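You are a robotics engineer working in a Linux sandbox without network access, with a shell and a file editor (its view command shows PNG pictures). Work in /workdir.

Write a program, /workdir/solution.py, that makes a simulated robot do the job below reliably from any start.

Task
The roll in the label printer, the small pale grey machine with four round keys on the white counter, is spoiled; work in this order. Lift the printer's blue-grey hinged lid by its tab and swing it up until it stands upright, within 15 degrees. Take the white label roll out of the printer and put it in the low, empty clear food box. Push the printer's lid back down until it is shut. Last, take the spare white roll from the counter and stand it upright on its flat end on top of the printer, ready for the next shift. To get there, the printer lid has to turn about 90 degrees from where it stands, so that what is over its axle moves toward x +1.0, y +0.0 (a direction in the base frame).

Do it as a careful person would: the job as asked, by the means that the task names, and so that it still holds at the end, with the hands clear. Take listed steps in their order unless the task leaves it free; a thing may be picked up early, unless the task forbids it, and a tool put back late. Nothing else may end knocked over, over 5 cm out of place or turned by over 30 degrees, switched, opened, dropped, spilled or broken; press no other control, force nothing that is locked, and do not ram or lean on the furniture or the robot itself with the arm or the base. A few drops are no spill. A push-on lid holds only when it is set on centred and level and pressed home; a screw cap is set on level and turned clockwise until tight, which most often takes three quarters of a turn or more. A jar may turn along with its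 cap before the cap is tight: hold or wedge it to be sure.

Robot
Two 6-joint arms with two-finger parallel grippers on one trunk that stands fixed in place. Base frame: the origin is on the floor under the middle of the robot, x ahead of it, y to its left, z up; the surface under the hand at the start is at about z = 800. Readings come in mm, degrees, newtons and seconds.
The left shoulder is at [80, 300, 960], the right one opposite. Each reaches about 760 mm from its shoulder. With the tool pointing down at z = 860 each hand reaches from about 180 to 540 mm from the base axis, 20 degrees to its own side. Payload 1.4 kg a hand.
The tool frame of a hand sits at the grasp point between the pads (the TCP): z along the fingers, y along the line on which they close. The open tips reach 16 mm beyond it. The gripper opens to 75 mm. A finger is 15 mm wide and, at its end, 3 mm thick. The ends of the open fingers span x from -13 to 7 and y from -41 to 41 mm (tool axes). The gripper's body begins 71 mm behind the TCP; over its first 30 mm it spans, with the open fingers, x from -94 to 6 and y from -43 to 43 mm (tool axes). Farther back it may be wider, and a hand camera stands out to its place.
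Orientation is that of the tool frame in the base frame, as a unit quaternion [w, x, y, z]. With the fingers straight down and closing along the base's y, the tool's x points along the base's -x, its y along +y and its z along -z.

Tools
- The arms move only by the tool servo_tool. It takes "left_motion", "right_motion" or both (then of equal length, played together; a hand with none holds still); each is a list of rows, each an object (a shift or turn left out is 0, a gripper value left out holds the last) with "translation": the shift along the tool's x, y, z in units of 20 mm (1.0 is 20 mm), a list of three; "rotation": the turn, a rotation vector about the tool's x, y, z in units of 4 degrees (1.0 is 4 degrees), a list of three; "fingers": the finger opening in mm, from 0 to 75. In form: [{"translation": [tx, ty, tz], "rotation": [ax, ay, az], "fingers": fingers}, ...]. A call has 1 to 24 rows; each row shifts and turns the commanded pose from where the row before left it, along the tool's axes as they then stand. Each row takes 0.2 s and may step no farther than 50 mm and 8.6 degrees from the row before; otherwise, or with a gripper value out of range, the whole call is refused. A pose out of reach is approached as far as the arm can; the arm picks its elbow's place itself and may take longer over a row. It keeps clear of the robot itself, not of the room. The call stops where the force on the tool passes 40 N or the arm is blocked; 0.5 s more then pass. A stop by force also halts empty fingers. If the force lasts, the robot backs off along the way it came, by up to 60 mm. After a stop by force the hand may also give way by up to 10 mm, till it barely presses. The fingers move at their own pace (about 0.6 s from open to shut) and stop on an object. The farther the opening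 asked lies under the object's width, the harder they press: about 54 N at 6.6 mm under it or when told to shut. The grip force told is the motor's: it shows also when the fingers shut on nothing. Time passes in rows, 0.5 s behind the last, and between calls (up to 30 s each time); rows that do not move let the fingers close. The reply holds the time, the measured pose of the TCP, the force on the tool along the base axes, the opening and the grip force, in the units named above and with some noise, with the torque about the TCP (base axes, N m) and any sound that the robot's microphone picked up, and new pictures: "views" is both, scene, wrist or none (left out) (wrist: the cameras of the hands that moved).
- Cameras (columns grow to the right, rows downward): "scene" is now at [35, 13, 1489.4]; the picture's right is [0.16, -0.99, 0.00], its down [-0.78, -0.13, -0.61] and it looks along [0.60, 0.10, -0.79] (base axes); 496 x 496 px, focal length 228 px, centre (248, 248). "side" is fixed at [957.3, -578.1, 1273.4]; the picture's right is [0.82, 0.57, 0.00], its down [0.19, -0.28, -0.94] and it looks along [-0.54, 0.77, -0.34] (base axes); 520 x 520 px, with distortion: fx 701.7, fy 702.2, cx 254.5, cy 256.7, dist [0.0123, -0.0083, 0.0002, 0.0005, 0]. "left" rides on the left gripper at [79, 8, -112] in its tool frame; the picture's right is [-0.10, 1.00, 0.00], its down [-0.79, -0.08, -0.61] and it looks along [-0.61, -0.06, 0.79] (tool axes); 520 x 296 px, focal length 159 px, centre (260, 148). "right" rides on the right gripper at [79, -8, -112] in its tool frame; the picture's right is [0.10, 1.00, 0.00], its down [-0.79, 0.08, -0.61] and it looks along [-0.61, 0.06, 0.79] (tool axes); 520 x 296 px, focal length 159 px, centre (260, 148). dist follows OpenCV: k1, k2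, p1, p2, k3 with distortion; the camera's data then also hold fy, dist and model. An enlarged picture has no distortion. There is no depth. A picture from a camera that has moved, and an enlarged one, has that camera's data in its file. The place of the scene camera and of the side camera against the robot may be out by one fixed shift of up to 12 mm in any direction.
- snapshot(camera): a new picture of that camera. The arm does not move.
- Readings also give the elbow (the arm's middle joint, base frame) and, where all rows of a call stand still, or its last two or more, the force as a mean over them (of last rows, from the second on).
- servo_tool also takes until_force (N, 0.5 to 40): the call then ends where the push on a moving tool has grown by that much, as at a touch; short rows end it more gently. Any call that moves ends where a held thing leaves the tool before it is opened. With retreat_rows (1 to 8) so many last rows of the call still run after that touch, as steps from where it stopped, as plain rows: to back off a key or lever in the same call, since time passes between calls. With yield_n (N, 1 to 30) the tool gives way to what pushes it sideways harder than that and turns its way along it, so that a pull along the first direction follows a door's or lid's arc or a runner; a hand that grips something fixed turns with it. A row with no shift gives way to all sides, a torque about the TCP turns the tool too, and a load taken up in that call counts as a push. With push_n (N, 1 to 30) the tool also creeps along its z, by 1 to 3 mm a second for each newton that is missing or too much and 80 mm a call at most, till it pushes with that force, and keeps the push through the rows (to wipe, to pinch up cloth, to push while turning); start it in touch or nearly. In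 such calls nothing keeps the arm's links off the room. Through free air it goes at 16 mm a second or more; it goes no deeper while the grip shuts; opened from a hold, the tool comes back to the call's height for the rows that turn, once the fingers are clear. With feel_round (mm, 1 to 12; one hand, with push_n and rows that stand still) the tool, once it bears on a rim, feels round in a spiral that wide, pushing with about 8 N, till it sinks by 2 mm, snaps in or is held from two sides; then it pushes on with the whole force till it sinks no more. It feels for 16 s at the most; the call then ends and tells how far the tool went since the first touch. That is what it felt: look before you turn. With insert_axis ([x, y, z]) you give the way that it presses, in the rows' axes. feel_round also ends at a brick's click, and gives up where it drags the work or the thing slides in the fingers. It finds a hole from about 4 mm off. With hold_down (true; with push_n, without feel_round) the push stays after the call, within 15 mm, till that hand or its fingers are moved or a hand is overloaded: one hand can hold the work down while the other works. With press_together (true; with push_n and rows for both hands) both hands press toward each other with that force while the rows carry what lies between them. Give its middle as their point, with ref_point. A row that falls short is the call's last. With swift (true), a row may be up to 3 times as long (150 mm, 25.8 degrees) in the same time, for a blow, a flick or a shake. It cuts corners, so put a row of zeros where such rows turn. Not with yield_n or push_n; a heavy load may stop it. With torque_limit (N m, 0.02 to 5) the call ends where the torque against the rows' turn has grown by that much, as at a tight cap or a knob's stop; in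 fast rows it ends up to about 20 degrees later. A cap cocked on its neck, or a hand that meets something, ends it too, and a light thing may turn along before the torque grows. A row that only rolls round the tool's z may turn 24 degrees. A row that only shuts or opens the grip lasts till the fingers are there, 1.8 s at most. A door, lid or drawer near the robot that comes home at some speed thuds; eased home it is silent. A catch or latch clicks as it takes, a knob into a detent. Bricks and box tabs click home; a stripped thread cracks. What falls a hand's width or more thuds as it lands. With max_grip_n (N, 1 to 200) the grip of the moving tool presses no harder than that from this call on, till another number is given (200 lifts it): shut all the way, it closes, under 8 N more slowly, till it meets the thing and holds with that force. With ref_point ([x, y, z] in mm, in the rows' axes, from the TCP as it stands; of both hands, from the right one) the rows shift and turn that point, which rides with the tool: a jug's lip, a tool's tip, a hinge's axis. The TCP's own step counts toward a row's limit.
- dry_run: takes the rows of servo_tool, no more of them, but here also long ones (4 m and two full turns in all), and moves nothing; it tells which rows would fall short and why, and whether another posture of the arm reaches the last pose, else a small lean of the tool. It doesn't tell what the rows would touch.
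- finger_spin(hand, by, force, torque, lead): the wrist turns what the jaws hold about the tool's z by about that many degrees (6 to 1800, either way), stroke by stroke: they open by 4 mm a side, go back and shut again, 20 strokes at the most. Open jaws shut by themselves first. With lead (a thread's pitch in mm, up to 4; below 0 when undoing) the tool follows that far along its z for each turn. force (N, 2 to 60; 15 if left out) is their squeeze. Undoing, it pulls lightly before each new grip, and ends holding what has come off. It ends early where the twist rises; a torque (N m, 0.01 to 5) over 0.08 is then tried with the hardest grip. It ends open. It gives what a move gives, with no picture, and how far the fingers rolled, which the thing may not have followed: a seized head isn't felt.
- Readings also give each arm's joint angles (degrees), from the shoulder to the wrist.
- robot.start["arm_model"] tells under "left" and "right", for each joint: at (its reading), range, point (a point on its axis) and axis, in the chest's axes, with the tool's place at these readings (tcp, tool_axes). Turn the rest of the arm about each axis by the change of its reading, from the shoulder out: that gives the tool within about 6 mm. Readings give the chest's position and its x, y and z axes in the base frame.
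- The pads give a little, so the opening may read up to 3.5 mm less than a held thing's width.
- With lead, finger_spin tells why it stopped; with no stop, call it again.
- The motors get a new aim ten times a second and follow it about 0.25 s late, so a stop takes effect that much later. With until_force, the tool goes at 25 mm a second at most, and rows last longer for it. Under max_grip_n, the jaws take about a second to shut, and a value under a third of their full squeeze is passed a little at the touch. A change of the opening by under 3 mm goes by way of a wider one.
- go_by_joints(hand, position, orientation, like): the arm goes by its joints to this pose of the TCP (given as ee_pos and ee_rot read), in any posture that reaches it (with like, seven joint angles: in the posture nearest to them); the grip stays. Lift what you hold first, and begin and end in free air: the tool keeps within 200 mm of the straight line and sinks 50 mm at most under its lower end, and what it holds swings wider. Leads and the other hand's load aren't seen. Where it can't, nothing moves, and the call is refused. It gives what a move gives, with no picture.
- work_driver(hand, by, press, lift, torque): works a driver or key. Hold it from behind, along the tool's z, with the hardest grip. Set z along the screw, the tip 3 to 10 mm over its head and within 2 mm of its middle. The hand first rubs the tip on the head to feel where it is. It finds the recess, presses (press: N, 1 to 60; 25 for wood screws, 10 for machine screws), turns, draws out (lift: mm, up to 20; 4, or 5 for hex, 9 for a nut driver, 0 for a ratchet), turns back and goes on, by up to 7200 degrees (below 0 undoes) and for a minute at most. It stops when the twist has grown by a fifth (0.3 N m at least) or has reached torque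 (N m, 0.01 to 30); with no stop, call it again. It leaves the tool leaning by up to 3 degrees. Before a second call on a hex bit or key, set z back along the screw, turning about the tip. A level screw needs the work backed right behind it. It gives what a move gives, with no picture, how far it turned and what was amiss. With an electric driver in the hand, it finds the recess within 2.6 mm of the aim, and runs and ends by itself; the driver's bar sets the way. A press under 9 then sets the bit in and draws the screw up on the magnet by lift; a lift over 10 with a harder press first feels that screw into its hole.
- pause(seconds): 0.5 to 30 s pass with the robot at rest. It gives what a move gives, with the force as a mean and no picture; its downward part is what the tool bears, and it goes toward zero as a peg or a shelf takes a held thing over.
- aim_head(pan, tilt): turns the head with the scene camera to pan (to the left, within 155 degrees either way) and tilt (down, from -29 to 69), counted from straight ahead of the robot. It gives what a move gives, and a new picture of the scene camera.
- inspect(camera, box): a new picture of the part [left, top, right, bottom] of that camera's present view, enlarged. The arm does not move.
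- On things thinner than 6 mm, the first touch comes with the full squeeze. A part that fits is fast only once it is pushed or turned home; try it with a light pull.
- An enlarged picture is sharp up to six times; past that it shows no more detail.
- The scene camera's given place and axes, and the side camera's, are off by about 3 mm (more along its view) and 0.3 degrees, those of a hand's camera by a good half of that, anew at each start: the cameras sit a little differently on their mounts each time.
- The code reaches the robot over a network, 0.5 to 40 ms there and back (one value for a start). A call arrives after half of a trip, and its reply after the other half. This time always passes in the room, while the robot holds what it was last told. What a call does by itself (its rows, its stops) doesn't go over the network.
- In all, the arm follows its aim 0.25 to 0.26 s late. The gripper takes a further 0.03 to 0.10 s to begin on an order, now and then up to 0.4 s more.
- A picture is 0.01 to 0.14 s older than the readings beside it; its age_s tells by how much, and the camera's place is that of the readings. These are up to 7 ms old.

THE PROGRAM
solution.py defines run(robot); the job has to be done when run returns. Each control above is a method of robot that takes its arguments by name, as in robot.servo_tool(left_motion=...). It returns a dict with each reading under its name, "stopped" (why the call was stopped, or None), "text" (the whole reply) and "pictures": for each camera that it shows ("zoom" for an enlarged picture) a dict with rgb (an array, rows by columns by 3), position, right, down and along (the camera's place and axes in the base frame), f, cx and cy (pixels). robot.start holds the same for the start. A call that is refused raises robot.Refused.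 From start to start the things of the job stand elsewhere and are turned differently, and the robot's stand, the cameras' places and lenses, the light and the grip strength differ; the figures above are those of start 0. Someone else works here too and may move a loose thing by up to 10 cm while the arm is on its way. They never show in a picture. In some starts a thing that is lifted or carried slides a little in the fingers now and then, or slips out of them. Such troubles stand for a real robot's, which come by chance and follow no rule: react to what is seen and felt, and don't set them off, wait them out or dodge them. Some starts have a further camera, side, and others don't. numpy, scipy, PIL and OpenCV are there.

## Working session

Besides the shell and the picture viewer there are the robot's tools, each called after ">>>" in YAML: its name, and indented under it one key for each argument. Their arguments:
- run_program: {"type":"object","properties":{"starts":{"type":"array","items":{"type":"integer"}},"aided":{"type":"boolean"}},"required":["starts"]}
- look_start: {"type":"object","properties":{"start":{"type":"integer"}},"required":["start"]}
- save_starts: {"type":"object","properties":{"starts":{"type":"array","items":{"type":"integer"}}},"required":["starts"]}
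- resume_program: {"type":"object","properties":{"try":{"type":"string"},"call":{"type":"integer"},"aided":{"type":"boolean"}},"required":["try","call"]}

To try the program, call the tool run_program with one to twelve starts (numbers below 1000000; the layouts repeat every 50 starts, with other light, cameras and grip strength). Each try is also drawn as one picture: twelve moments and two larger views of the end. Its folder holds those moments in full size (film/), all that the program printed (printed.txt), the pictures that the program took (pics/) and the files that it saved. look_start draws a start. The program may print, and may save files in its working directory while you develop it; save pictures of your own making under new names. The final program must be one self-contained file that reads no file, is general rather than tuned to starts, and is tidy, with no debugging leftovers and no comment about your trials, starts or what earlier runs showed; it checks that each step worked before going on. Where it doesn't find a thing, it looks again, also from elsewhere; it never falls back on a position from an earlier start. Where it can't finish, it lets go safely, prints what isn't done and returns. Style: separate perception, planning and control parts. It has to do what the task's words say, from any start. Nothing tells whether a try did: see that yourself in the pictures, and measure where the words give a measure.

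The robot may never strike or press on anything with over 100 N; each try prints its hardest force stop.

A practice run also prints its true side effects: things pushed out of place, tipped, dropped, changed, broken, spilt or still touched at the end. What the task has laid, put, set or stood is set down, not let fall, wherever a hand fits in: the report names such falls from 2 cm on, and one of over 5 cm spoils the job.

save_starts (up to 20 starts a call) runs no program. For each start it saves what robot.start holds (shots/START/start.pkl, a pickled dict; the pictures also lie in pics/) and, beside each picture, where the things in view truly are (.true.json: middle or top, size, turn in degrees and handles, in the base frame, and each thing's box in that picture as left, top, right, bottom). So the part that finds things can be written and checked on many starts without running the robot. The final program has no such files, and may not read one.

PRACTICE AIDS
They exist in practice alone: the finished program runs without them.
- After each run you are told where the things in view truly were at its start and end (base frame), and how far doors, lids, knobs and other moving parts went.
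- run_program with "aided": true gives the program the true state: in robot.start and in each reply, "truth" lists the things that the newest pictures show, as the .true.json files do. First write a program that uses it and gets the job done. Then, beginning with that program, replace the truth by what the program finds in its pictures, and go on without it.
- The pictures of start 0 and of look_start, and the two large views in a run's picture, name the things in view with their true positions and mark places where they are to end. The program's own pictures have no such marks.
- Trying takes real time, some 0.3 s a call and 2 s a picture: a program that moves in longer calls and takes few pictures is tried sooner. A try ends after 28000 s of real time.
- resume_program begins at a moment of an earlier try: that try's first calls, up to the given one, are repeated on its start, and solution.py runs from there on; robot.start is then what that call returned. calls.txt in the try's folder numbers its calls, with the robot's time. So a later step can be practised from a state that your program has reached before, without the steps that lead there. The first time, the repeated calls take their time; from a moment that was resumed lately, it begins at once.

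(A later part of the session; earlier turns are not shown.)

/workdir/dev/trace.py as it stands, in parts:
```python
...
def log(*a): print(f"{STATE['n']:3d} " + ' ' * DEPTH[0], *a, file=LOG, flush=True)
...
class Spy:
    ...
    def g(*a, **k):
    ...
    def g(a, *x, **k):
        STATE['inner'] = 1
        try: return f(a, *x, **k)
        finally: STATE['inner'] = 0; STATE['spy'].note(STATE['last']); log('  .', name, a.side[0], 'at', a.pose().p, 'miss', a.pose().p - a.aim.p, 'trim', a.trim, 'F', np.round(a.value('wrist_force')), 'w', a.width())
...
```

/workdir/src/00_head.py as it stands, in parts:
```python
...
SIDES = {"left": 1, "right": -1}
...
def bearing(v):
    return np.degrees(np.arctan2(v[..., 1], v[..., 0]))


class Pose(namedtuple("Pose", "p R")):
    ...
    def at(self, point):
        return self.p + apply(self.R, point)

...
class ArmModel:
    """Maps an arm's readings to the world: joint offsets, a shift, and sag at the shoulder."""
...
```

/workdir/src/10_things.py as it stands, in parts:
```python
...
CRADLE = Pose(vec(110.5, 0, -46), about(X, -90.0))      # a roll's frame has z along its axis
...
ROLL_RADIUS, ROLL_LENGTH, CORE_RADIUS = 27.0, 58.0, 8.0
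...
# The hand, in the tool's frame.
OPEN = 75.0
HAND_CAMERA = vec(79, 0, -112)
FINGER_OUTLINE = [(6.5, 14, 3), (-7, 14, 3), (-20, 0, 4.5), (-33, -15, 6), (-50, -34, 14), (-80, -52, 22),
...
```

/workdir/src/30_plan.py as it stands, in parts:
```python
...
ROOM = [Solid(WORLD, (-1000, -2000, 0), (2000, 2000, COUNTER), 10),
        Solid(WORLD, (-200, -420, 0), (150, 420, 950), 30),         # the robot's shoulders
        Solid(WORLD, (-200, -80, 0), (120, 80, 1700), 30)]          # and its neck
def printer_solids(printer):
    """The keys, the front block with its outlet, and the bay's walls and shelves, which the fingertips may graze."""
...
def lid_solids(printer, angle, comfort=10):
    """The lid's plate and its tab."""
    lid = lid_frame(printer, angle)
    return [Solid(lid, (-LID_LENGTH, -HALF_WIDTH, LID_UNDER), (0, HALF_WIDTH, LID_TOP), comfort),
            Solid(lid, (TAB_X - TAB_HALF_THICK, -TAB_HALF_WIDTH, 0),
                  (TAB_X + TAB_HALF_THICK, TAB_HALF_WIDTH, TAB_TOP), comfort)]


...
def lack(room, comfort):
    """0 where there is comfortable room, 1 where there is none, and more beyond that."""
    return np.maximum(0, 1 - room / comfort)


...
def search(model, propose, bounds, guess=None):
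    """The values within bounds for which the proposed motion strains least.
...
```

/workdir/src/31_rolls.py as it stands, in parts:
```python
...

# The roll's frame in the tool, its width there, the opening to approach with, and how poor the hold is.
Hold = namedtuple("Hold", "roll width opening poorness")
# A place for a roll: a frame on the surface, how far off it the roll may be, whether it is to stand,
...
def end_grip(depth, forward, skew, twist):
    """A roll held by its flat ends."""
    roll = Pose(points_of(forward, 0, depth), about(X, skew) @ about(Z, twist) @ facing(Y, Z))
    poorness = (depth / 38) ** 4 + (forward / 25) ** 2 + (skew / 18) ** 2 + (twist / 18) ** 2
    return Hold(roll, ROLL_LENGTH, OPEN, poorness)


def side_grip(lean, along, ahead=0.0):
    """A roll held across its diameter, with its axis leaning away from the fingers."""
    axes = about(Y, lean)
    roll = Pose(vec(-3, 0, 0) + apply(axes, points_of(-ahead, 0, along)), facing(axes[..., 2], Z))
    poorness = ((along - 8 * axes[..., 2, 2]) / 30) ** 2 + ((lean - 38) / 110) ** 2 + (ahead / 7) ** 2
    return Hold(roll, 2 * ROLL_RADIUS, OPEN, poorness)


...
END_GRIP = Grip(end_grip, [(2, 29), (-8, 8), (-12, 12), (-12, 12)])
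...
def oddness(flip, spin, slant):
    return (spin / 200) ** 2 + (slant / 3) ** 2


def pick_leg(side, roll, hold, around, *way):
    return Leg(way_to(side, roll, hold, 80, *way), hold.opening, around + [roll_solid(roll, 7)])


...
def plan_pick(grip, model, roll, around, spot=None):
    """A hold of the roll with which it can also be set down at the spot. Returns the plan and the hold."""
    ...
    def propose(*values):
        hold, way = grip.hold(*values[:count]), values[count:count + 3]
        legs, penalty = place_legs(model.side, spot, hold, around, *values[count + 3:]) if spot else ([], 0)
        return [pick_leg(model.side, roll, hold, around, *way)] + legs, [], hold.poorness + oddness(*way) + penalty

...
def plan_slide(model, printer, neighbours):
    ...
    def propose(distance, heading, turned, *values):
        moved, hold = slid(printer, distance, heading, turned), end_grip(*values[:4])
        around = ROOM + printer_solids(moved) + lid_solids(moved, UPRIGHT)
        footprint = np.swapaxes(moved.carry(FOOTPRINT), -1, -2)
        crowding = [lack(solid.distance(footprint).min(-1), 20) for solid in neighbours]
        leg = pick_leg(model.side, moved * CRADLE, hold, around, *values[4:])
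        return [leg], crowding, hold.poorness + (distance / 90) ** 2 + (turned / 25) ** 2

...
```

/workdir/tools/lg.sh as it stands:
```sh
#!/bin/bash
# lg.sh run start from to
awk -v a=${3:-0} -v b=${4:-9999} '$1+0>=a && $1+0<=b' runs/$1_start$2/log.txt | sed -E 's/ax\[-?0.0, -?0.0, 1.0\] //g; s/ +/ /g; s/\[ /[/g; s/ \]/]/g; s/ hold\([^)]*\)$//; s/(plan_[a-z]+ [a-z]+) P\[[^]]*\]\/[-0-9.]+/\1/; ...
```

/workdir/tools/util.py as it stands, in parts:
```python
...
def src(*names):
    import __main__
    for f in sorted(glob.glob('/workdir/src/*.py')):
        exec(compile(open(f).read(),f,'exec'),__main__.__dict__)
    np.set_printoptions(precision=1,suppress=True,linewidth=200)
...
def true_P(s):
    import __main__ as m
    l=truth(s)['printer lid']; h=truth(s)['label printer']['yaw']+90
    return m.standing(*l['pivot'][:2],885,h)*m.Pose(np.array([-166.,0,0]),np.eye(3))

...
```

```bash
cd /workdir && cat > tools/bites.py <<'EOF'
import glob,re,sys
import numpy as np
rows=[]
for lg in sorted(glob.glob('runs/0*/log.txt')):
    if int(lg[5:8])<int(sys.argv[1]): continue
    L=open(lg).read().split('\n'); k=0
    for i,l in enumerate(L):
        if 'approach_bay old' in l:
            k+=1
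            seg=L[i:i+30]
            p=[s for s in seg if 'plan_pick' in s][:1]; e=[s for s in seg if '. enter' in s][:1]; g=[s for s in seg if '. grip' in s][:1]
            if not(p and e and g): continue
            m=re.search(r'plan\((\w+) strain (\S+) cost (\S+) \[([^\]]*)\]',p[0]); v=[float(x) for x in m[4].split()]
            if len(v)<13 : continue
            depth,fw,sk,tw=v[:4]
            bite=27-np.hypot(depth-14,max(0,abs(fw+0)-7))-29*abs(np.sin(np.radians(sk)))
            miss=re.search(r'miss \[([^\]]*)\]',e[0])[1].split(); w=g[0].split()[-1]
            rows.append((bite,f"{lg[5:-8]:14s} #{k} {m[1][0]} strain {m[2]} depth {depth} fw {fw} skew {sk} tw {tw} spin {v[5]} missz {miss[2]} w {w}"))
for b,r in sorted(rows): print(round(b,1),r)
EOF
python3 tools/bites.py 15 | head -75; python3 tools/bites.py 15 | wc -l
```

```text
2.3 023_start202   #2 r strain 0.76 depth 30.2 fw 5.2 skew -17.1 tw 5.1 spin 20.3 missz 2.3 w 61.0
3.6 023_start202   #5 r strain 0.73 depth 29.3 fw 1.6 skew -16.2 tw 5.4 spin 22.3 missz 3.8 w 61.3
4.2 023_start202   #4 r strain 0.76 depth 29.2 fw 7.3 skew -15.1 tw 9.3 spin 18.0 missz 1.5 w 60.8
4.6 023_start202   #3 r strain 0.77 depth 28.2 fw 6.9 skew -16.5 tw 6.1 spin 20.6 missz 2.5 w 60.8
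4.7 023_start202   #6 r strain 0.79 depth 28.0 fw 3.9 skew -16.7 tw 7.2 spin 22.2 missz 3.4 w 61.9
5.5 023_start238   #2 l strain 0.75 depth 27.7 fw 3.4 skew 15.7 tw -8.2 spin 20.6 missz 2.6 w 0.0
6.0 023_start232   #2 l strain 0.54 depth 29.0 fw 4.7 skew -12.0 tw -4.9 spin -39.2 missz 2.9 w 0.2
6.0 023_start232   #4 l strain 0.79 depth 29.0 fw -1.4 skew -12.0 tw -10.3 spin -38.1 missz 3.5 w 0.0
6.0 023_start232   #5 l strain 0.73 depth 29.0 fw 2.4 skew -12.0 tw -5.6 spin -37.9 missz 3.2 w 0.0
6.1 023_start232   #3 l strain 0.74 depth 29.0 fw 3.7 skew -11.7 tw -6.2 spin -39.5 missz 2.4 w 59.0
6.5 023_start240   #2 l strain 0.62 depth 27.5 fw 5.5 skew 14.0 tw -5.0 spin 7.3 missz 6.3 w 24.3
6.8 023_start205   #3 l strain 0.77 depth 30.7 fw 1.2 skew -7.0 tw 0.0 spin 2.2 missz 0.2 w 64.9
6.8 023_start232   #1 l strain 0.97 depth 28.2 fw -5.4 skew 12.0 tw 2.2 spin 5.5 missz 7.3 w 0.0
7.8 023_start202   #1 l strain 0.42 depth 29.0 fw -1.8 skew -8.4 tw -8.6 spin -5.3 missz 3.1 w 59.4
8.4 022_start202   #1 l strain 0.42 depth 28.5 fw 2.8 skew -8.1 tw -4.0 spin -8.7 missz 3.1 w 58.8
8.7 020_start102   #1 l strain 0.23 depth 28.9 fw 4.7 skew -6.8 tw -0.9 spin -7.9 missz 4.3 w 58.8
9.2 022_start214   #1 l strain 0.45 depth 28.1 fw 4.5 skew -7.4 tw -4.8 spin 2.4 missz 2.5 w 59.3
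9.3 020_start105   #1 l strain 0.21 depth 28.6 fw 2.8 skew -6.2 tw -2.8 spin -4.1 missz 1.6 w 58.8
9.3 021_start143   #1 l strain 0.15 depth 28.5 fw 5.7 skew -6.3 tw 0.3 spin -1.9 missz 2.5 w 58.7
9.3 023_start205   #2 l strain 0.60 depth 29.3 fw 0.5 skew -4.7 tw -0.3 spin 3.6 missz -1.9 w 64.3
9.5 018_start44    #1 l strain 0.13 depth 28.7 fw 4.4 skew 5.6 tw 2.6 spin 8.6 missz 3.8 w 58.8
9.8 020_start114   #1 l strain 0.38 depth 28.7 fw 4.7 skew -5.0 tw 2.7 spin 3.0 missz 4.5 w 59.1
9.8 021_start130   #1 l strain 0.22 depth 28.0 fw 2.8 skew -6.3 tw -3.2 spin -4.1 missz 5. w 59.3
9.9 021_start141   #1 l strain 0.21 depth 28.1 fw 2.6 skew -6.0 tw -3.7 spin 4.7 missz 4.6 w 59.3
10.1 023_start232   #6 r strain 0.25 depth 28.3 fw 5.2 skew -5.2 tw 0.5 spin 1.9 missz 3.4 w 57.9
10.6 022_start205   #1 l strain 0.16 depth 27.3 fw 6.9 skew -6.2 tw -0.9 spin -2.1 missz 2.4 w 58.1
10.6 021_start145   #1 l strain 0.13 depth 27.7 fw 3.0 skew -5.3 tw -2.7 spin 8.2 missz 6.8 w 58.5
10.6 022_start245   #3 l strain 0.11 depth 27.7 fw 4.4 skew -5.3 tw -0.9 spin 8.8 missz 8.7 w 0.0
10.8 022_start245   #2 l strain 0.20 depth 26.9 fw 4.2 skew -6.6 tw -4.4 spin 8.4 missz 9. w 0.0
10.8 019_start24    #1 l strain 0.07 depth 28.0 fw 1.9 skew -4.4 tw -2.9 spin -21.8 missz 2.1 w 58.1
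10.8 023_start205   #1 l strain 0.19 depth 26.9 fw 6.2 skew -6.5 tw -2.8 spin -2.5 missz 3.2 w 58.3
10.9 022_start245   #1 l strain 0.09 depth 27.7 fw 5.1 skew -4.8 tw -1.0 spin 9.5 missz 2.1 w 58.7
10.9 021_start140   #1 l strain 0.00 depth 28.7 fw 1.5 skew -2.8 tw -3.1 spin 4.0 missz 4.2 w 58.4
11.0 023_start205   #4 l strain 0.65 depth 27.5 fw 2.7 skew -4.9 tw 0.6 spin 6.0 missz -1. w 66.0
11.0 018_start31    #1 l strain 0.37 depth 29.0 fw 1.6 skew 1.9 tw -1.8 spin 7.3 missz 4.3 w 58.1
11.1 023_start245   #2 l strain 0.13 depth 27.3 fw 3.8 skew -5.2 tw -2.4 spin 8.7 missz 3.2 w 58.9
11.3 023_start245   #1 l strain 0.18 depth 27.2 fw 2.8 skew -5.0 tw -2.6 spin 9.8 missz 3.6 w 58.7
11.6 022_start228   #2 l strain 0.14 depth 27.3 fw 4.3 skew 4.1 tw -0.3 spin 3.5 missz 2.8 w 58.1
11.6 022_start211   #1 l strain 0.13 depth 27.6 fw 4.0 skew -3.5 tw 0.3 spin 4.6 missz 4.1 w 58.2
11.6 022_start228   #1 l strain 0.14 depth 27.6 fw 2.7 skew 3.5 tw 1.2 spin 4.0 missz 1.7 w 57.8
11.6 020_start111   #1 l strain 0.16 depth 28.2 fw 0.9 skew -2.3 tw -0.6 spin 4.8 missz 3.3 w 58.1
11.6 023_start206   #1 l strain 0.17 depth 29.0 fw -1.0 skew 0.7 tw 0.7 spin 7.9 missz 2.1 w 57.9
12.0 023_start222   #1 l strain 0.06 depth 27.2 fw 1.8 skew -3.6 tw -3.6 spin 5.2 missz 0.8 w 58.8
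12.0 021_start128   #1 l strain 0.11 depth 27.5 fw -0.5 skew -3.0 tw -3.1 spin 6.6 missz 2.9 w 58.2
12.1 020_start123   #1 l strain 0.27 depth 28.8 fw 3.0 skew -0.1 tw 0.1 spin 6.8 missz 0.6 w 57.6
12.6 022_start211   #2 l strain 0.11 depth 26.9 fw 4.9 skew -3.0 tw 0.5 spin 6.0 missz 3.4 w 58.5
13.0 022_start240   #1 l strain 0.12 depth 27.2 fw 2.2 skew -1.5 tw -0.5 spin 2.8 missz 2.7 w 58.1
13.3 019_start42    #1 l strain 0.00 depth 27.2 fw 0.8 skew -1.0 tw -0.8 spin 12.3 missz 3.7 w 58.0
13.4 021_start127   #1 l strain 0.05 depth 26.7 fw 3.5 skew -1.7 tw 0.4 spin 0.3 missz 4.8 w 58.0
13.7 023_start240   #1 l strain 0.06 depth 26.4 fw 2.4 skew -1.7 tw -1.4 spin 4.3 missz 2.8 w 58.1
13.8 019_start49    #1 l strain 0.07 depth 26.4 fw 1.5 skew -1.6 tw 0.3 spin 8.7 missz 4.1 w 57.8
13.9 021_start139   #1 l strain 0.05 depth 26.4 fw 2.0 skew -1.3 tw -1.2 spin 7.4 missz 2.6 w 58.0
14.0 020_start118   #1 l strain 0.00 depth 26.3 fw 1.4 skew 1.3 tw 2.3 spin 10.4 missz 3.1 w 57.7
14.1 022_start238   #1 l strain 0.01 depth 26.0 fw 2.7 skew 1.7 tw 2.1 spin 11.1 missz 1.1 w 57.9
14.3 021_start137   #1 l strain 0.00 depth 26.4 fw 1.7 skew -0.6 tw 0.1 spin 9.3 missz 0.7 w 57.8
14.3 020_start126   #1 l strain 0.07 depth 26.5 fw -0.4 skew -0.4 tw -0.3 spin 14.4 missz 3.5 w 57.8
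14.5 023_start238   #1 l strain 0.09 depth 26.0 fw 1.6 skew 0.9 tw 1.2 spin 10.4 missz 2.2 w 57.9
14.6 021_start138   #1 l strain 0.00 depth 25.6 fw 2.1 skew 1.6 tw 2.7 spin 12.7 missz 2.2 w 57.8
15.0 020_start108   #1 l strain 0.07 depth 25.9 fw 1.5 skew -0.1 tw -0.2 spin 5.6 missz 3.5 w 57.8
15.1 020_start125   #1 l strain 0.05 depth 25.7 fw 2.8 skew -0.4 tw -0.8 spin 7.6 missz 3.5 w 58.0
15.6 019_start99    #1 l strain 0.07 depth 25.3 fw 2.7 skew 0.2 tw -0.6 spin 6.7 missz 4.4 w 57.8
15.7 018_start16    #1 l strain 0.06 depth 25.3 fw 5.3 skew -0.0 tw 2.1 spin 9.3 missz -0.8 w 58.0
15.9 020_start112   #1 l strain 0.00 depth 24.6 fw 5.5 skew -1.0 tw -0.2 spin 6.4 missz 3.2 w 58.0
15.9 018_start49    #1 l strain 0.02 depth 24.7 fw 4.4 skew 0.8 tw 0.8 spin 5.9 missz 4.4 w 57.8
16.0 020_start120   #1 l strain 0.02 depth 24.6 fw 4.5 skew 0.8 tw 0.1 spin 10.2 missz 2.3 w 57.9
16.1 021_start135   #1 l strain 0.07 depth 24.2 fw 4.2 skew 1.4 tw 2.0 spin 10.1 missz 0.4 w 57.9
18.0 022_start240   #2 r strain 0.64 depth 19.6 fw 4.8 skew -6.7 tw 1.4 spin 9.0 missz -0.3 w 0.0
67
```

```bash
cd /workdir && ls -d runs/*start32 runs/*start82 runs/*start132; for d in runs/*start32 runs/*start82; do echo $d; grep -E "TRUE label printer|bay_strain|plan_pick|plan_slide|drag_printer|\. grip|put_aside|TROUBLE" $d/log.txt | cut -c1-190 | head -30; done; grep -l drag_printer runs/*/log.txt; sed -n 175,260p runs/023_start232/log.txt | cut -c1-200 | grep -v "find_box\|lid_angle\|fit_panel\|find_printer"
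```

```text
runs/011_start82
runs/013_start82
runs/014_start82
runs/*start32
runs/011_start82
runs/013_start82
  0        TRUE label printer [([555, 60, 842], -17, 0)]
 28    TROUBLE in lift_lid the right hand doesn't see the printer where it was
 41    TROUBLE in lift_lid the right hand doesn't see the printer where it was
 54    TROUBLE in lift_lid the right hand doesn't see the printer where it was
 67    TROUBLE in lift_lid the right hand doesn't see the printer where it was
 70   TROUBLE in open_lid too many tries
runs/014_start82
  0        TRUE label printer [([555, 60, 842], -17, 0)]
 35   bay_strain 
 35    plan_pick left P[579.  132.5 839. ]/73.1 -> plan(left strain 0.99 cost 3.23 [29.  -2.7 11.9  2.2 -1.  -3.1  1.5]) hold([-2.7  0.  29. ]) 
 35    plan_pick right P[579.  132.5 839. ]/73.1 -> plan(right strain 1.29 cost 6.32 [ 29.    3.4 -11.5  -5.1   0.4   0.8   1. ]) hold([ 3.4  0.  29. ]) 
 35   plan_slide left P[546.9  26.8 885. ]/73.1 -> plan(left strain 0.14 cost 0.80 [ 57.1 138.1  -5.5  26.6   4.   -4.3  -0.2   0.2 -22.8   0.6]) 
 35   plan_slide right P[546.9  26.8 885. ]/73.1 -> plan(right strain 0.18 cost 0.69 [ 55.7 209.2   1.9  26.1   4.1  -2.3  -0.1   0.1   3.3   1.2]) 
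 35   drag_printer P[499.6  -0.8 885. ]/75.0
 45       . grip r at [562.8  85.1 909.8] miss [0.5 1.9 0.8] trim [ 0.7  1.5 -4.7] F [-3. -2.  1.] w 49.5
 46          TRUE label printer [([536, 47, 846], -17, 2)]
 47          TRUE label printer [([527, 39, 847], -17, 3)]
 50           TRUE label printer [([528, 38, 842], -17, 0)]
 54   bay_strain 
 54    plan_pick left P[551.2 110.6 839. ]/73.3 -> plan(left strain 0.97 cost 2.59 [27.7 -1.7 11.6  6.  -0.5 -0.8  0.7]) hold([-1.7  0.  27.7]) 
 54    plan_pick right P[551.2 110.6 839. ]/73.3 -> plan(right strain 0.34 cost 0.87 [28.9  2.9 -8.6 -4.6  0.5  1.9  0.6]) hold([ 2.9  0.  28.9]) 
 71       . grip r at [533.9  62.6 907.1] miss [-0.8  1.4 -2.3] trim [-2.1  0.  -4. ] F [-2. -1. -1.] w 49.9
 92     plan_pick left P[551.3 110.6 839. ]/73.3 -> plan(left strain 0.56 cost 1.64 [ 29.    7.4 -12.   -0.7   0.1 -35.4   0.7  14.2  -1.   -2.8   0.5   6.9   0.4]) hold([ 7.4  0.  29. ]) [3
 92     plan_pick right P[551.3 110.6 839. ]/73.3 -> plan(right strain 1.42 cost 17.00 [ 29.    7.6  -9.2   4.8   0.4   3.4   0.5 -13.1   8.4   2.9   0.8 -22.9   1.1]) hold([ 7.6  0.  29. ])
 96     plan_pick left P[551.8 114.1 838.8]/73.3 -> plan(left strain 0.51 cost 1.60 [ 29.    7.7 -12.   -0.1   0.7 -35.2   0.2  11.    1.8  -1.3   0.9   6.2   0.8]) hold([ 7.7  0.  29. ]) [3
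105       . grip l at [543.1 108.7 869.2] miss [-0.6  0.6  2.1] trim [2.6 3.  1.8] F [ 2. -2.  2.] w 59.4
154   drag_printer P[546.5  26.8 885. ]/73.1
164       . grip r at [532.7  60.9 909.3] miss [-2.2  1.1  0.2] trim [ 1.6  0.7 -2.5] F [-7. -5. -0.] w 49.5
165          TRUE label printer [([537, 45, 845], -19, 2)]
166          TRUE label printer [([539, 46, 846], -19, 3)]
169           TRUE label printer [([537, 47, 842], -19, 0)]
173     plan_pick right P[ 573.8 -151.1  828.8]/-0.0 -> plan(right strain 0.07 cost 0.02 [51.3  5.  -0.4 -6.9  0.1 -0.1  0.6  8.5 -0.6  4.4  0.1]) hold([0.9 0.  3.1]) 
173      plan_pick right P[ 573.8 -151.1  828.8]/-0.0 -> plan(right strain 0.07 cost 0.02 [51.3  5.  -0.4 -6.9  0.1 -0.1  0.6  8.5 -0.6  4.4  0.1]) hold([0.9 0.  3.1]) 
184       . grip r at [ 570.  -153.4  832.7] miss [-0.2  1.1  1.2] trim [-2.5 -1.9 -3.6] F [-2. -0.  2.] w 53.7
runs/014_start13/log.txt
runs/014_start82/log.txt
runs/015_start1/log.txt
runs/015_start13/log.txt
runs/015_start15/log.txt
runs/015_start33/log.txt
runs/015_start47/log.txt
runs/015_start6/log.txt
runs/023_start206/log.txt
runs/023_start232/log.txt
176          TRUE label roll [([543, 107, 839], -106, 90)]
176      . grip l at [522.7  99.2 870.8] miss [-2.  -3.6  7.6] trim [1.  1.7 1. ] F [ 0. -2.  2.] w 0.0
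176    TROUBLE in carry_roll the left hand closed to 0 mm instead of 58 mm
176   stand_back 
178          TRUE label roll [([535, 109, 839], -106, 90)]
182   find_roll old
183    find_roll_in_bay P[506.4   9.5 885. ]/74.6 -> m([535.8 116.  839. ] ax[-0.96, 0.27, 0.0] h75 1.00) 
183   carry_roll old
183    choose_pick old
183     plan_pick left P[535.8 116.  839. ]/74.6 -> plan(left strain 0.65 cost 2.00 [ 29.    4.5 -12.   -5.2   0.7 -38.9   1.  -21.9   4.8   0.    0.5  18.9   0.4]) hold([ 4.5  0.  29. ]) [3.8s]
183     plan_pick right P[535.8 116.  839. ]/74.6 -> plan(right strain 1.62 cost 14.60 [ 28.8   8.  -12.    1.7   0.5   1.1   0.7  11.3   7.6  10.9   0.8 -24.4   0.5]) hold([ 8.   0.  28.8]) [3.5s]
183    approach_bay old
187     plan_pick left P[535.4 116.1 839.2]/74.6 -> plan(left strain 0.73 cost 2.00 [ 29.    2.4 -12.   -5.6   0.4 -37.9   1.2 -11.9   3.1  -0.7   0.2  23.8   0.9]) hold([ 2.4  0.  29. ]) [3.7s]
188     confirm_printer 
195      . enter l at [526.1 104.3 868. ] miss [-0.4 -1.2  3.2] trim [2.4 1.6 1.2] F [ 6. -6.  3.] w 75.0
196          TRUE label roll [([543, 107, 839], -106, 90)]
196      . grip l at [525.3 102.1 873.2] miss [-1.2 -3.3  8.4] trim [2.4 1.6 1.2] F [-0. -1.  3.] w 0.0
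196    TROUBLE in carry_roll the left hand closed to 0 mm instead of 58 mm
196   stand_back 
198          TRUE label roll [([536, 109, 839], -106, 90)]
202   find_roll old
203    find_roll_in_bay P[506.6   9.5 885. ]/74.4 -> m([536.2 116.  839. ] ax[-0.96, 0.27, 0.0] h74 1.00) 
203   carry_roll old
203    choose_pick old
203     plan_pick left P[536.2 116.  839. ]/74.4 -> plan(left strain 0.98 cost 2.83 [29.   6.6 11.2  6.3 -0.7  0.   0.  13.4  1.3 -6.1  1.  12.5  0.7]) hold([ 6.6  0.  29. ]) [3.5s]
203     plan_pick right P[536.2 116.  839. ]/74.4 -> plan(right strain 1.65 cost 19.87 [ 28.5   2.2  -7.1  -4.5   0.8   1.8   0.4   0.1   5.1   3.7   0.2 -23.2   0.6]) hold([ 2.2  0.  28.5]) [3.3s]
203    draw_chart 
204    choose_pick old
204     plan_pick left P[536.2 116.  839. ]/74.4 -> plan(left strain 0.98 cost 3.23 [28.7 -0.2  9.6  9.6 -1.   2.1  0.2 -8.   4.2 53.9  0.8  1.2  0.3]) hold([-0.2  0.  28.7]) [3.1s]
204     plan_pick left P[536.2 116.  839. ]/74.4 -> plan(left strain 0.98 cost 3.23 [28.7 -0.2  9.6  9.6 -1.   2.1  0.2 -8.   4.2 53.9  0.8  1.2  0.3]) hold([-0.2  0.  28.7]) 
204     plan_pick right P[536.2 116.  839. ]/74.4 -> plan(right strain 0.18 cost 0.65 [28.9  4.2 -5.1  0.1  0.6  2.1  0.8  1.8  1.6 -5.9 -0.5 13.9  0.6]) hold([ 4.2  0.  28.9]) 
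204    approach_bay old
208     plan_pick right P[535.9 116.7 838.7]/74.7 -> plan(right strain 0.25 cost 0.64 [ 28.3   5.2  -5.2   0.5   0.4   1.9   1.   -1.3  -0.1   7.6   0.1 -11.6   0.5]) hold([ 5.2  0.  28.3]) 
209     confirm_printer 
218      . enter r at [530.  104.5 867.4] miss [ 0.1 -0.1  3.4] trim [-0.6  1.9 -8.2] F [-6. -6.  1.] w 74.8
219          TRUE label roll [([541, 108, 839], -106, 90)]
219      . grip r at [530.6 106.  868.5] miss [0.7 1.5 4.5] trim [-0.6  1.9 -8.2] F [-1. -2.  4.] w 57.9
220          TRUE label roll [([527, 86, 889], -106, 91)]
220    put_aside right
220     plan_place right hold([ 5.2  0.  28.3]) -> plan(right strain 0.00 cost 0.00 [ -0.   -0.1 -39.   -0.7   0.1   0. ]) 
220     set_down right
220      plan_place right hold([ 5.2  0.  28.3]) -> plan(right strain 0.00 cost 0.00 [ -0.   -0.1 -39.   -0.7   0.1   0. ]) 
221            TRUE label roll [([423, -128, 876], -128, 95)]
228            TRUE label roll [([438, -123, 829], -127, 93)]
228        . enter r at [ 425.7 -129.4  858.6] miss [ 7.3  2.4 10.1] trim [-1.1  1.  -1.1] F [-1.  1.  6.] w 57.9
229            TRUE label roll [([441, -119, 827], -126, 90)]
230   stand_back 
234   find_roll old
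235    find_rolls 70 -> m([ 440.9 -108.4  825.4] ax[-0.82, 0.58, 0.0] h-168 0.72) m([ 436.6 -112.6  828.2] ax[0.0, -0.0, 1.0] h0 0.30) m([ 454.6 -110.   827.3] ax[0.62, 0.78, -0.0] h167 0.26) 
236    find_roll_in_bay P[506.6   9.5 885. ]/74.4 -> m([531.4 120.8 856.7] ax[0.3, -0.68, -0.67] h53 0.05) m([549.8  85.1 877.9] ax[0.62, -0.01, -0.78] h75 -0.03) m([522.4 116.  867. ] ax[-0.24, 0.73,
237    find_rolls 70 -> m([428.9 373.9 830.6] ax[-0.87, 0.49, 0.0] h98 0.37) m([446.3 397.  830.2] ax[-0.89, 0.45, 0.0] h-131 0.35) m([461.6 417.8 831.4] ax[-0.91, 0.42, 0.0] h109 0.32) 
238    find_rolls 180 -> m([ 440.9 -108.1  825.5] ax[-0.82, 0.57, 0.0] h92 0.67) m([570.7 -90.5 827.9] ax[0.27, 0.96, -0.0] h-173 0.44) m([ 619.3 -169.4  826.2] ax[-0.87, 0.49, 0.0] h94 0.35) 
239    find_rolls 180 -> m([429.9 375.3 826.7] ax[-0.85, 0.53, -0.0] h-108 0.34) m([436.9 386.3 826.1] ax[0.46, 0.89, -0.0] h170 0.33) m([449.4 410.7 826.9] ax[0.51, 0.86, 0.0] h121 0.32) 
240    find_rolls 180 -> m([ 619.3 -166.3  827.6] ax[-0.93, 0.37, 0.0] h91 0.33) m([ 384.1 -384.   827.6] ax[-0.03, 1.0, 0.0] h169 0.26) m([ 688.8 -181.1  827.5] ax[-0.98, 0.19, 0.0] h-142 0.26) 
241    find_rolls 130 -> m([588.6 -17.9 915.3] ax[0.23, 0.97, -0.0] h169 0.22) m([435.6  -5.4 917. ] ax[0.19, 0.98, -0.0] h-73 0.21) m([441.5  -3.4 915.5] ax[-0.0, 0.0, 1.0] h-0 0.16) 
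241   TROUBLE in discard_old_roll several tries have failed
241  let_go 
241  END robot time 577.3 real 1308 cpu 205ls: cannot access 'runs/*start32': No such file or directory
ls: cannot access 'runs/*start132': No such file or directory
grep: runs/*start32/log.txt: No such file or directory
```

```bash
cd /workdir && for f in $(grep -l "left the tool\|slipped out\|left the" runs/0*/log.txt | grep -v "02[23]_"); do echo == $f; grep -n -B7 -A1 "!! .*left the\|slipped out" $f | grep "TRUE label roll\|!!\|\. grip\|slipped\|put_\|set_down" | cut -c1-200 | head -9; done; grep -c "" /dev/null; tools/lg.sh 023 205 90 140 | grep -v "find_box\|lid_angle\|fit_panel\|find_printer\|stand_back\|confirm"
```

```text
== runs/013_start3/log.txt
107-172       . grip r at [ 513.3 -185.4  832.6] miss [ 1.   0.3 -1. ] trim [-0.5 -0.7 -5.7] F [-1. -1.  2.] w 53.6
108-173           TRUE label roll [([504, -190, 829], -150, 0)]
109:173           !! stopped in row 11 (right hand): the held thing left the tool; the commanded pose is now the measured one []
== runs/014_start17/log.txt
157-175       . grip r at [ 468.3 -338.   832.1] miss [-0.1  0.4 -1.1] trim [-1.7 -0.5 -3.6] F [-2.  0.  1.] w 53.5
158-176           TRUE label roll [([474, -327, 829], 135, 0)]
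159:176           !! stopped in row 11 (right hand): the held thing left the tool; the commanded pose is now the measured one []
== runs/018_start49/log.txt
75- 76    put_in_box left False
77- 77           TRUE label roll [([587, 250, 954], 1, 91)]
78- 78           TRUE label roll [([572, 355, 925], -8, 89)]
81- 81           TRUE label roll [([373, 459, 827], -149, 90)]
82: 81           !! stopped in row 21 (left hand): the held thing left the tool; the commanded pose is now the measured one ['heard: thud']
83- 81     TROUBLE in put_in_box the left arm was stopped: stopped in row 21 (left hand): the held thing left the tool; the commanded pose is now the measured one
== runs/021_start135/log.txt
70- 65           TRUE label roll [([514, 213, 931], -171, 91)]
71- 66           TRUE label roll [([509, 262, 913], -165, 91)]
75- 69           TRUE label roll [([521, 284, 831], -161, 90)]
76: 69           !! stopped in row 4 (left hand): the held thing left the tool; the commanded pose is now the measured one []
77- 69     TROUBLE in put_in_box the left arm was stopped: stopped in row 4 (left hand): the held thing left the tool; the commanded pose is now the measured one
0
 94 find_roll old
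 95 find_roll_in_bay P[455. -21.8 885.]/18.1 -> m([531.9 53.7 875.2] ax[-0.26, 0.96, -0.08] h15 0.86) m([545.4 46.3 881.1] ax[-0.62, -0.05, 0.78] h23 0.50) m([553.3 60.9 
 95 carry_roll old
 95 choose_pick old
 95 plan_pick left -> plan(left strain 0.66 cost 0.89 [27.8 0.6 -4. 0.5 0.8 8.9 0.5 -5.8 -0.4 -3.3 0.6 7.9 0.5]) hold([0.6 0. 27.8]) 
 95 plan_pick left -> plan(left strain 1.81 cost 9.56 [114. -7.8 0.6 31.6 0.7 3.2 -0.2 -88.2 -0.7 -32.5 0.3]) hold([-10.1 0. 3.2]) 
 95 plan_pick right -> plan(right strain 1.35 cost 8.90 [27.5 4. 6.4 -12.8 0.5 0.8 0.1 -40. 6.8 16.5 0.4 -18.8 0.8]) hold([4. 0. 27.5]) 
 95 plan_pick right -> plan(right strain 2.55 cost 32.04 [77.4 10.9 0.3 23.8 1.5 12.8 4.5 48.5 -1. 21.4 0.5]) hold([7.7 0. 2.4]) 
 95 approach_bay old
 99 plan_pick left -> plan(left strain 0.60 cost 0.88 [29.3 0.5 -4.7 -0.3 0.3 3.6 0.3 3. -1.1 4.9 0.4 4.4 0.6]) hold([0.5 0. 29.3]) 
109 . enter l at [514.7 53.5 898.3] miss [-0.1 1.2 -1.9] trim [-1.5 2.3 -8.8] F [1. -1. 2.] w 74.6
110 TRUE label roll [([540, 57, 879], -72, 85)]
110 . grip l at [514.9 53.7 902.5] miss [0.2 1.4 2.3] trim [-1.5 2.3 -8.8] F [-1. -1. 4.] w 64.3
110 TROUBLE in carry_roll the left hand closed to 64 mm instead of 58 mm
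112 TRUE label roll [([539, 55, 877], 108, 91)]
116 find_roll old
117 find_roll_in_bay P[455. -21.7 885.]/18.1 -> m([531.1 51.8 874.9] ax[-0.26, 0.96, -0.07] h15 0.83) m([549.5 55.2 873.2] ax[-0.26, 0.96, -0.07] h15 0.51) m([558.9 13.9 
117 carry_roll old
117 choose_pick old
117 plan_pick left -> plan(left strain 0.77 cost 1.29 [30.9 2.4 -6.8 0.2 0.6 5.3 0.4 5.2 -0.8 -0.3 0.7 8.9 0.4]) hold([2.4 0. 30.9]) 
117 plan_pick left -> plan(left strain 2.04 cost 11.86 [114.7 -7.8 0.4 30.3 0.3 -12. -1. -90. -0.8 -28. 0.6]) hold([-10.1 0. 3.3]) 
117 plan_pick right -> plan(right strain 1.26 cost 8.01 [28.3 4.6 10.2 -9.6 0.4 7. 0.8 -22.8 -5.2 6.8 0.6 -17.1 0.8]) hold([4.6 0. 28.3]) 
117 plan_pick right -> plan(right strain 2.58 cost 33.17 [119.2 -8.5 -0.4 -22.9 0.7 -15.3 4.7 54.3 0.2 -23.9 1.2]) hold([-10.4 0. 4.1]) 
117 approach_bay old
121 plan_pick left -> plan(left strain 0.77 cost 1.30 [30.7 1.2 -7. 0. 0.2 2.2 0.5 -6.3 -0.3 2.9 0.4 5.8 0.4]) hold([1.2 0. 30.7]) 
129 . enter l at [513.1 52.5 901.1] miss [-0.3 0.7 0.2] trim [-0.6 0.9 -8.4] F [-2. 0. 1.] w 75.0
130 TRUE label roll [([539, 57, 878], -10, 89)]
130 . grip l at [513.1 52.7 901.1] miss [-0.3 0.9 0.3] trim [-0.6 0.9 -8.4] F [-0. -0. 1.] w 64.9
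130 TROUBLE in carry_roll the left hand closed to 65 mm instead of 58 mm
132 TRUE label roll [([541, 57, 877], 108, 90)]
136 find_roll old
137 find_roll_in_bay P[454.8 -21.8 885.]/18.2 -> m([531.6 53.8 875.2] ax[-0.27, 0.96, -0.07] h16 0.86) m([554.7 59.3 875.7] ax[0.3, -0.95, 0.1] h17 0.50) m([545.2 47.9 88
137 carry_roll old
137 choose_pick old
137 plan_pick left -> plan(left strain 0.63 cost 0.89 [27.8 2.5 -5.6 0.4 0.6 9.6 0.7 -2.5 -0.3 -7.5 0.7 6.7 0.2]) hold([2.5 0. 27.8]) [4.0s]
137 plan_pick left -> plan(left strain 1.86 cost 10.33 [116.6 -3.6 0.6 32.3 0.9 -0.1 -2.3 90. 0.3 -23.7 1.]) hold([-6.2 0. 1.6]) [3.1s]
137 plan_pick right -> plan(right strain 1.29 cost 8.06 [30.8 3.9 3.3 -10.9 0.5 -0.5 0.5 -39.8 6.6 14.2 0.5 -17.1 0.4]) hold([3.9 0. 30.8]) 
137 plan_pick right -> plan(right strain 2.44 cost 32.35 [112.1 -2.3 -0.1 -21.5 1.1 8.7 8.6 28.9 0.6 -18.9 0.6]) hold([-5.1 0. 0.8]) [3.0s]
137 approach_bay old
```

```bash
cd /workdir && python3 - <<'EOF'
p='src/31_rolls.py'; s=open(p).read()
s=s.replace('''# The roll's frame in the tool, its width there, the opening to approach with, and how poor the hold is.
Hold = namedtuple("Hold", "roll width opening poorness")''','''# The roll's frame in the tool, its width there, how poor the hold is, and how near to none at all.
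Hold = namedtuple("Hold", "roll width poorness strain")''')
s=s.replace('''    poorness = (depth / 38) ** 4 + (forward / 25) ** 2 + (skew / 18) ** 2 + (twist / 18) ** 2
    return Hold(roll, ROLL_LENGTH, OPEN, poorness)''','''    poorness = (depth / 38) ** 4 + (forward / 25) ** 2 + (skew / 18) ** 2 + (twist / 18) ** 2
    overlap = FINGER_TIP - depth + ROLL_RADIUS - ROLL_LENGTH / 2 * abs(roll.R[..., 2, 2])
    return Hold(roll, ROLL_LENGTH, poorness, lack(overlap - 6.5, 6))''')
s=s.replace("return Hold(roll, 2 * ROLL_RADIUS, OPEN, poorness)","return Hold(roll, 2 * ROLL_RADIUS, poorness, lack(ROLL_LENGTH / 2 - abs(along), 5))")
s=s.replace("80, *way), hold.opening, around","80, *way), OPEN, around")
s=s.replace("return [pick_leg(model.side, roll, hold, around, *way)] + legs, [], hold.poorness + oddness(*way) + penalty",
 "legs = [pick_leg(model.side, roll, hold, around, *way)] + legs\n        return legs, [hold.strain], hold.poorness + oddness(*way) + penalty")
s=s.replace("return [leg], crowding, hold.poorness","return [leg], crowding + [hold.strain], hold.poorness")
open(p,'w').write(s)
p='src/10_things.py'; s=open(p).read()
s=s.replace("OPEN = 75.0\n","OPEN, FINGER_TIP = 75.0, 14.0\n")
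open(p,'w').write(s)
EOF
grep -n "\.opening" src/3*.py src/5*.py | grep -v "arm.opening\|leg.opening"; cat tools/par.sh tools/lay.py; cat > tools/t_bay.py <<'EOF'
exec(open('/workdir/tools/util.py').read()); src()
part=int(sys.argv[1])
def d(p): v=p.values; return f"{p.strain:.2f}/{p.cost:.1f}(d{v[0]:.0f} s{v[2]:.0f})"
for lay in list(eval(sys.argv[2]))[part::2]:
    P=true_P(lay)
    around=ROOM+printer_solids(P)+lid_solids(P,90.)
    ps={s:plan_pick(END_GRIP,ArmModel(s),P*CRADLE,around)[0] for s in SIDES}
    print(lay,P.at(CRADLE.p)[:2].round(),round(bearing(P.R[:,0])),'L',d(ps['left']),'R',d(ps['right']),flush=True)
EOF
time tools/par.sh tools/t_bay.py "range(50)"
```

```text
#!/bin/bash
export OMP_NUM_THREADS=1 OPENBLAS_NUM_THREADS=1
f=$1; shift
(python3 $f 0 "$@" > /tmp/o0 2>&1 & python3 $f 1 "$@" > /tmp/o1 2>&1; wait); cat /tmp/o0 /tmp/o1 | sort -n -s -k1,1 | sed 's/  */ /g'
import json,pickle,glob,os,sys,numpy as np
def truth(s):
    T={}
    for f in sorted(glob.glob(f'/workdir/shots/{s}/pics/*.true.json')):
        for t in json.load(open(f))['things']: T.setdefault(t['name'],t)
    return T
def start(s): return pickle.load(open(f'/workdir/shots/{s}/start.pkl','rb'))
if __name__=='__main__':
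  for s in range(50):
    T=truth(s); st=start(s)
    p=T['label printer']; l=T['printer lid']; r=T.get('label roll',{}); b=T.get('sample box',{})
    c=np.array(l['centre'][:2]); d=min(np.hypot(c[0]-60,c[1]-300),np.hypot(c[0]-60,c[1]+300))
    print(s,'side' in st['pictures'],'lid',l['centre'][:2],'head',p['yaw']+90,'d%.0f'%d,'roll',r.get('centre',[0,0])[:2],'box',b.get('centre',[0,0])[:2],b.get('yaw'),'stamp',T.get('rubber stamp',{}).get('centre',[0,0])[:2],p['size'],p['foot_top_z'][0])
0 [596. 70.] 0 L 0.00/0.3(d25 s-2) R 1.25/9.9(d29 s10)
1 [591. -68.] -76 L 1.11/5.7(d29 s10) R 1.49/11.3(d27 s12)
2 [552. -11.] 23 L 0.37/0.8(d27 s-6) R 0.00/0.2(d25 s1)
3 [550. -4.] 1 L 0.05/0.3(d24 s-2) R 0.02/0.2(d25 s1)
4 [546. 20.] 0 L 0.06/0.2(d25 s-1) R 0.05/0.3(d25 s1)
5 [567. 15.] 18 L 0.23/0.5(d27 s-3) R 0.04/0.3(d27 s1)
6 [640. -37.] -30 L 1.84/12.4(d29 s1) R 1.40/10.4(d29 s10)
7 [472. 34.] 73 L 0.99/3.4(d27 s12) R 0.09/0.2(d24 s-0)
8 [528. 19.] 7 L 0.07/0.2(d24 s0) R 0.08/0.2(d24 s1)
9 [495. 62.] 3 L 0.08/0.2(d23 s-0) R 0.00/0.2(d24 s0)
10 [ 602. -114.] 9 L 3.04/24.4(d29 s-8) R 0.01/0.2(d23 s0)
11 [596. 20.] 0 L 0.15/0.3(d27 s-2) R 0.41/0.8(d26 s5)
12 [477. -40.] -9 L 0.00/0.2(d25 s0) R 0.01/0.2(d25 s0)
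13 [694. 6.] -22 L 2.68/18.4(d29 s2) R 3.43/30.7(d28 s12)
14 [600. 3.] 1 L 0.33/0.7(d27 s-4) R 0.39/0.7(d28 s1)
15 [634. -2.] -2 L 0.77/2.6(d27 s-9) R 0.83/2.6(d28 s8)
16 [491. -51.] -14 L 0.05/0.2(d25 s0) R 0.12/0.2(d25 s-0)
17 [649. -54.] -4 L 2.58/17.4(d29 s-4) R 0.57/1.6(d29 s5)
18 [557. 17.] -6 L 0.03/0.2(d24 s0) R 0.24/0.4(d26 s3)
19 [564. -80.] -51 L 0.37/0.7(d29 s2) R 0.50/1.3(d25 s11)
20 [497. -35.] -11 L 0.00/0.2(d25 s0) R 0.04/0.2(d24 s1)
21 [561. 30.] 5 L 0.00/0.2(d24 s-0) R 0.02/0.3(d27 s1)
22 [595. 144.] 28 L 0.00/0.3(d26 s-1) R 2.55/16.8(d29 s-2)
23 [572. -40.] -29 L 0.14/0.3(d26 s-0) R 0.26/0.7(d26 s7)
24 [500. 104.] 56 L 0.06/0.3(d25 s-3) R 0.08/0.3(d25 s-1)
25 [586. 17.] -3 L 0.06/0.3(d26 s-1) R 0.41/0.8(d27 s2)
26 [574. 29.] -18 L 0.01/0.2(d25 s-1) R 0.75/1.9(d28 s6)
27 [607. 94.] 23 L 0.13/0.4(d27 s-3) R 2.46/15.7(d29 s1)
28 [594. 154.] 23 L 0.05/0.2(d25 s-1) R 2.55/19.4(d29 s2)
29 [520. 71.] -50 L 0.00/0.2(d25 s-1) R 2.87/32.5(d25 s-12)
30 [576. 12.] 21 L 0.41/0.9(d27 s-6) R 0.18/0.3(d27 s-0)
31 [584. -39.] -36 L 0.09/0.4(d28 s0) R 0.62/1.5(d26 s9)
32 [575. 125.] 73 L 1.02/5.1(d28 s12) R 2.54/16.9(d29 s-2)
33 [651. -65.] -17 L 2.56/17.8(d29 s0) R 0.75/3.0(d27 s12)
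34 [488. 15.] 38 L 0.04/0.3(d26 s-3) R 0.06/0.2(d24 s-0)
35 [491. -30.] -13 L 0.04/0.2(d24 s-0) R 0.01/0.2(d25 s1)
36 [488. -95.] 73 L 1.54/7.4(d29 s-3) R 0.08/0.2(d24 s1)
37 [563. 55.] 3 L 0.01/0.2(d25 s0) R 0.29/0.7(d28 s1)
38 [538. 11.] -17 L 0.02/0.2(d25 s-0) R 0.14/0.4(d27 s2)
39 [554. 53.] 14 L 0.07/0.2(d24 s-1) R 0.06/0.3(d27 s1)
40 [546. -30.] 0 L 0.10/0.3(d26 s-1) R 0.01/0.2(d25 s0)
41 [563. -48.] -8 L 0.22/0.4(d26 s-3) R 0.00/0.2(d25 s-0)
42 [546. -32.] -28 L 0.05/0.2(d24 s-0) R 0.13/0.4(d26 s3)
43 [581. -4.] 15 L 0.47/0.8(d26 s-5) R 0.06/0.2(d26 s0)
44 [ 517. -106.] -53 L 0.14/0.3(d26 s1) R 0.07/0.3(d25 s2)
45 [606. 36.] -14 L 0.14/0.3(d26 s1) R 1.10/5.0(d27 s9)
46 [481. 51.] 3 L 0.04/0.2(d24 s-0) R 0.01/0.2(d25 s0)
47 [669. 11.] -3 L 2.17/15.6(d29 s-9) R 2.85/20.5(d29 s2)
48 [497. 101.] 13 L 0.08/0.2(d24 s0) R 0.07/0.3(d27 s3)
49 [493. -9.] -75 L 0.05/0.2(d24 s-0) R 1.56/7.4(d29 s1)
real	0m30.703s
user	0m50.662s
sys	0m7.114s
```

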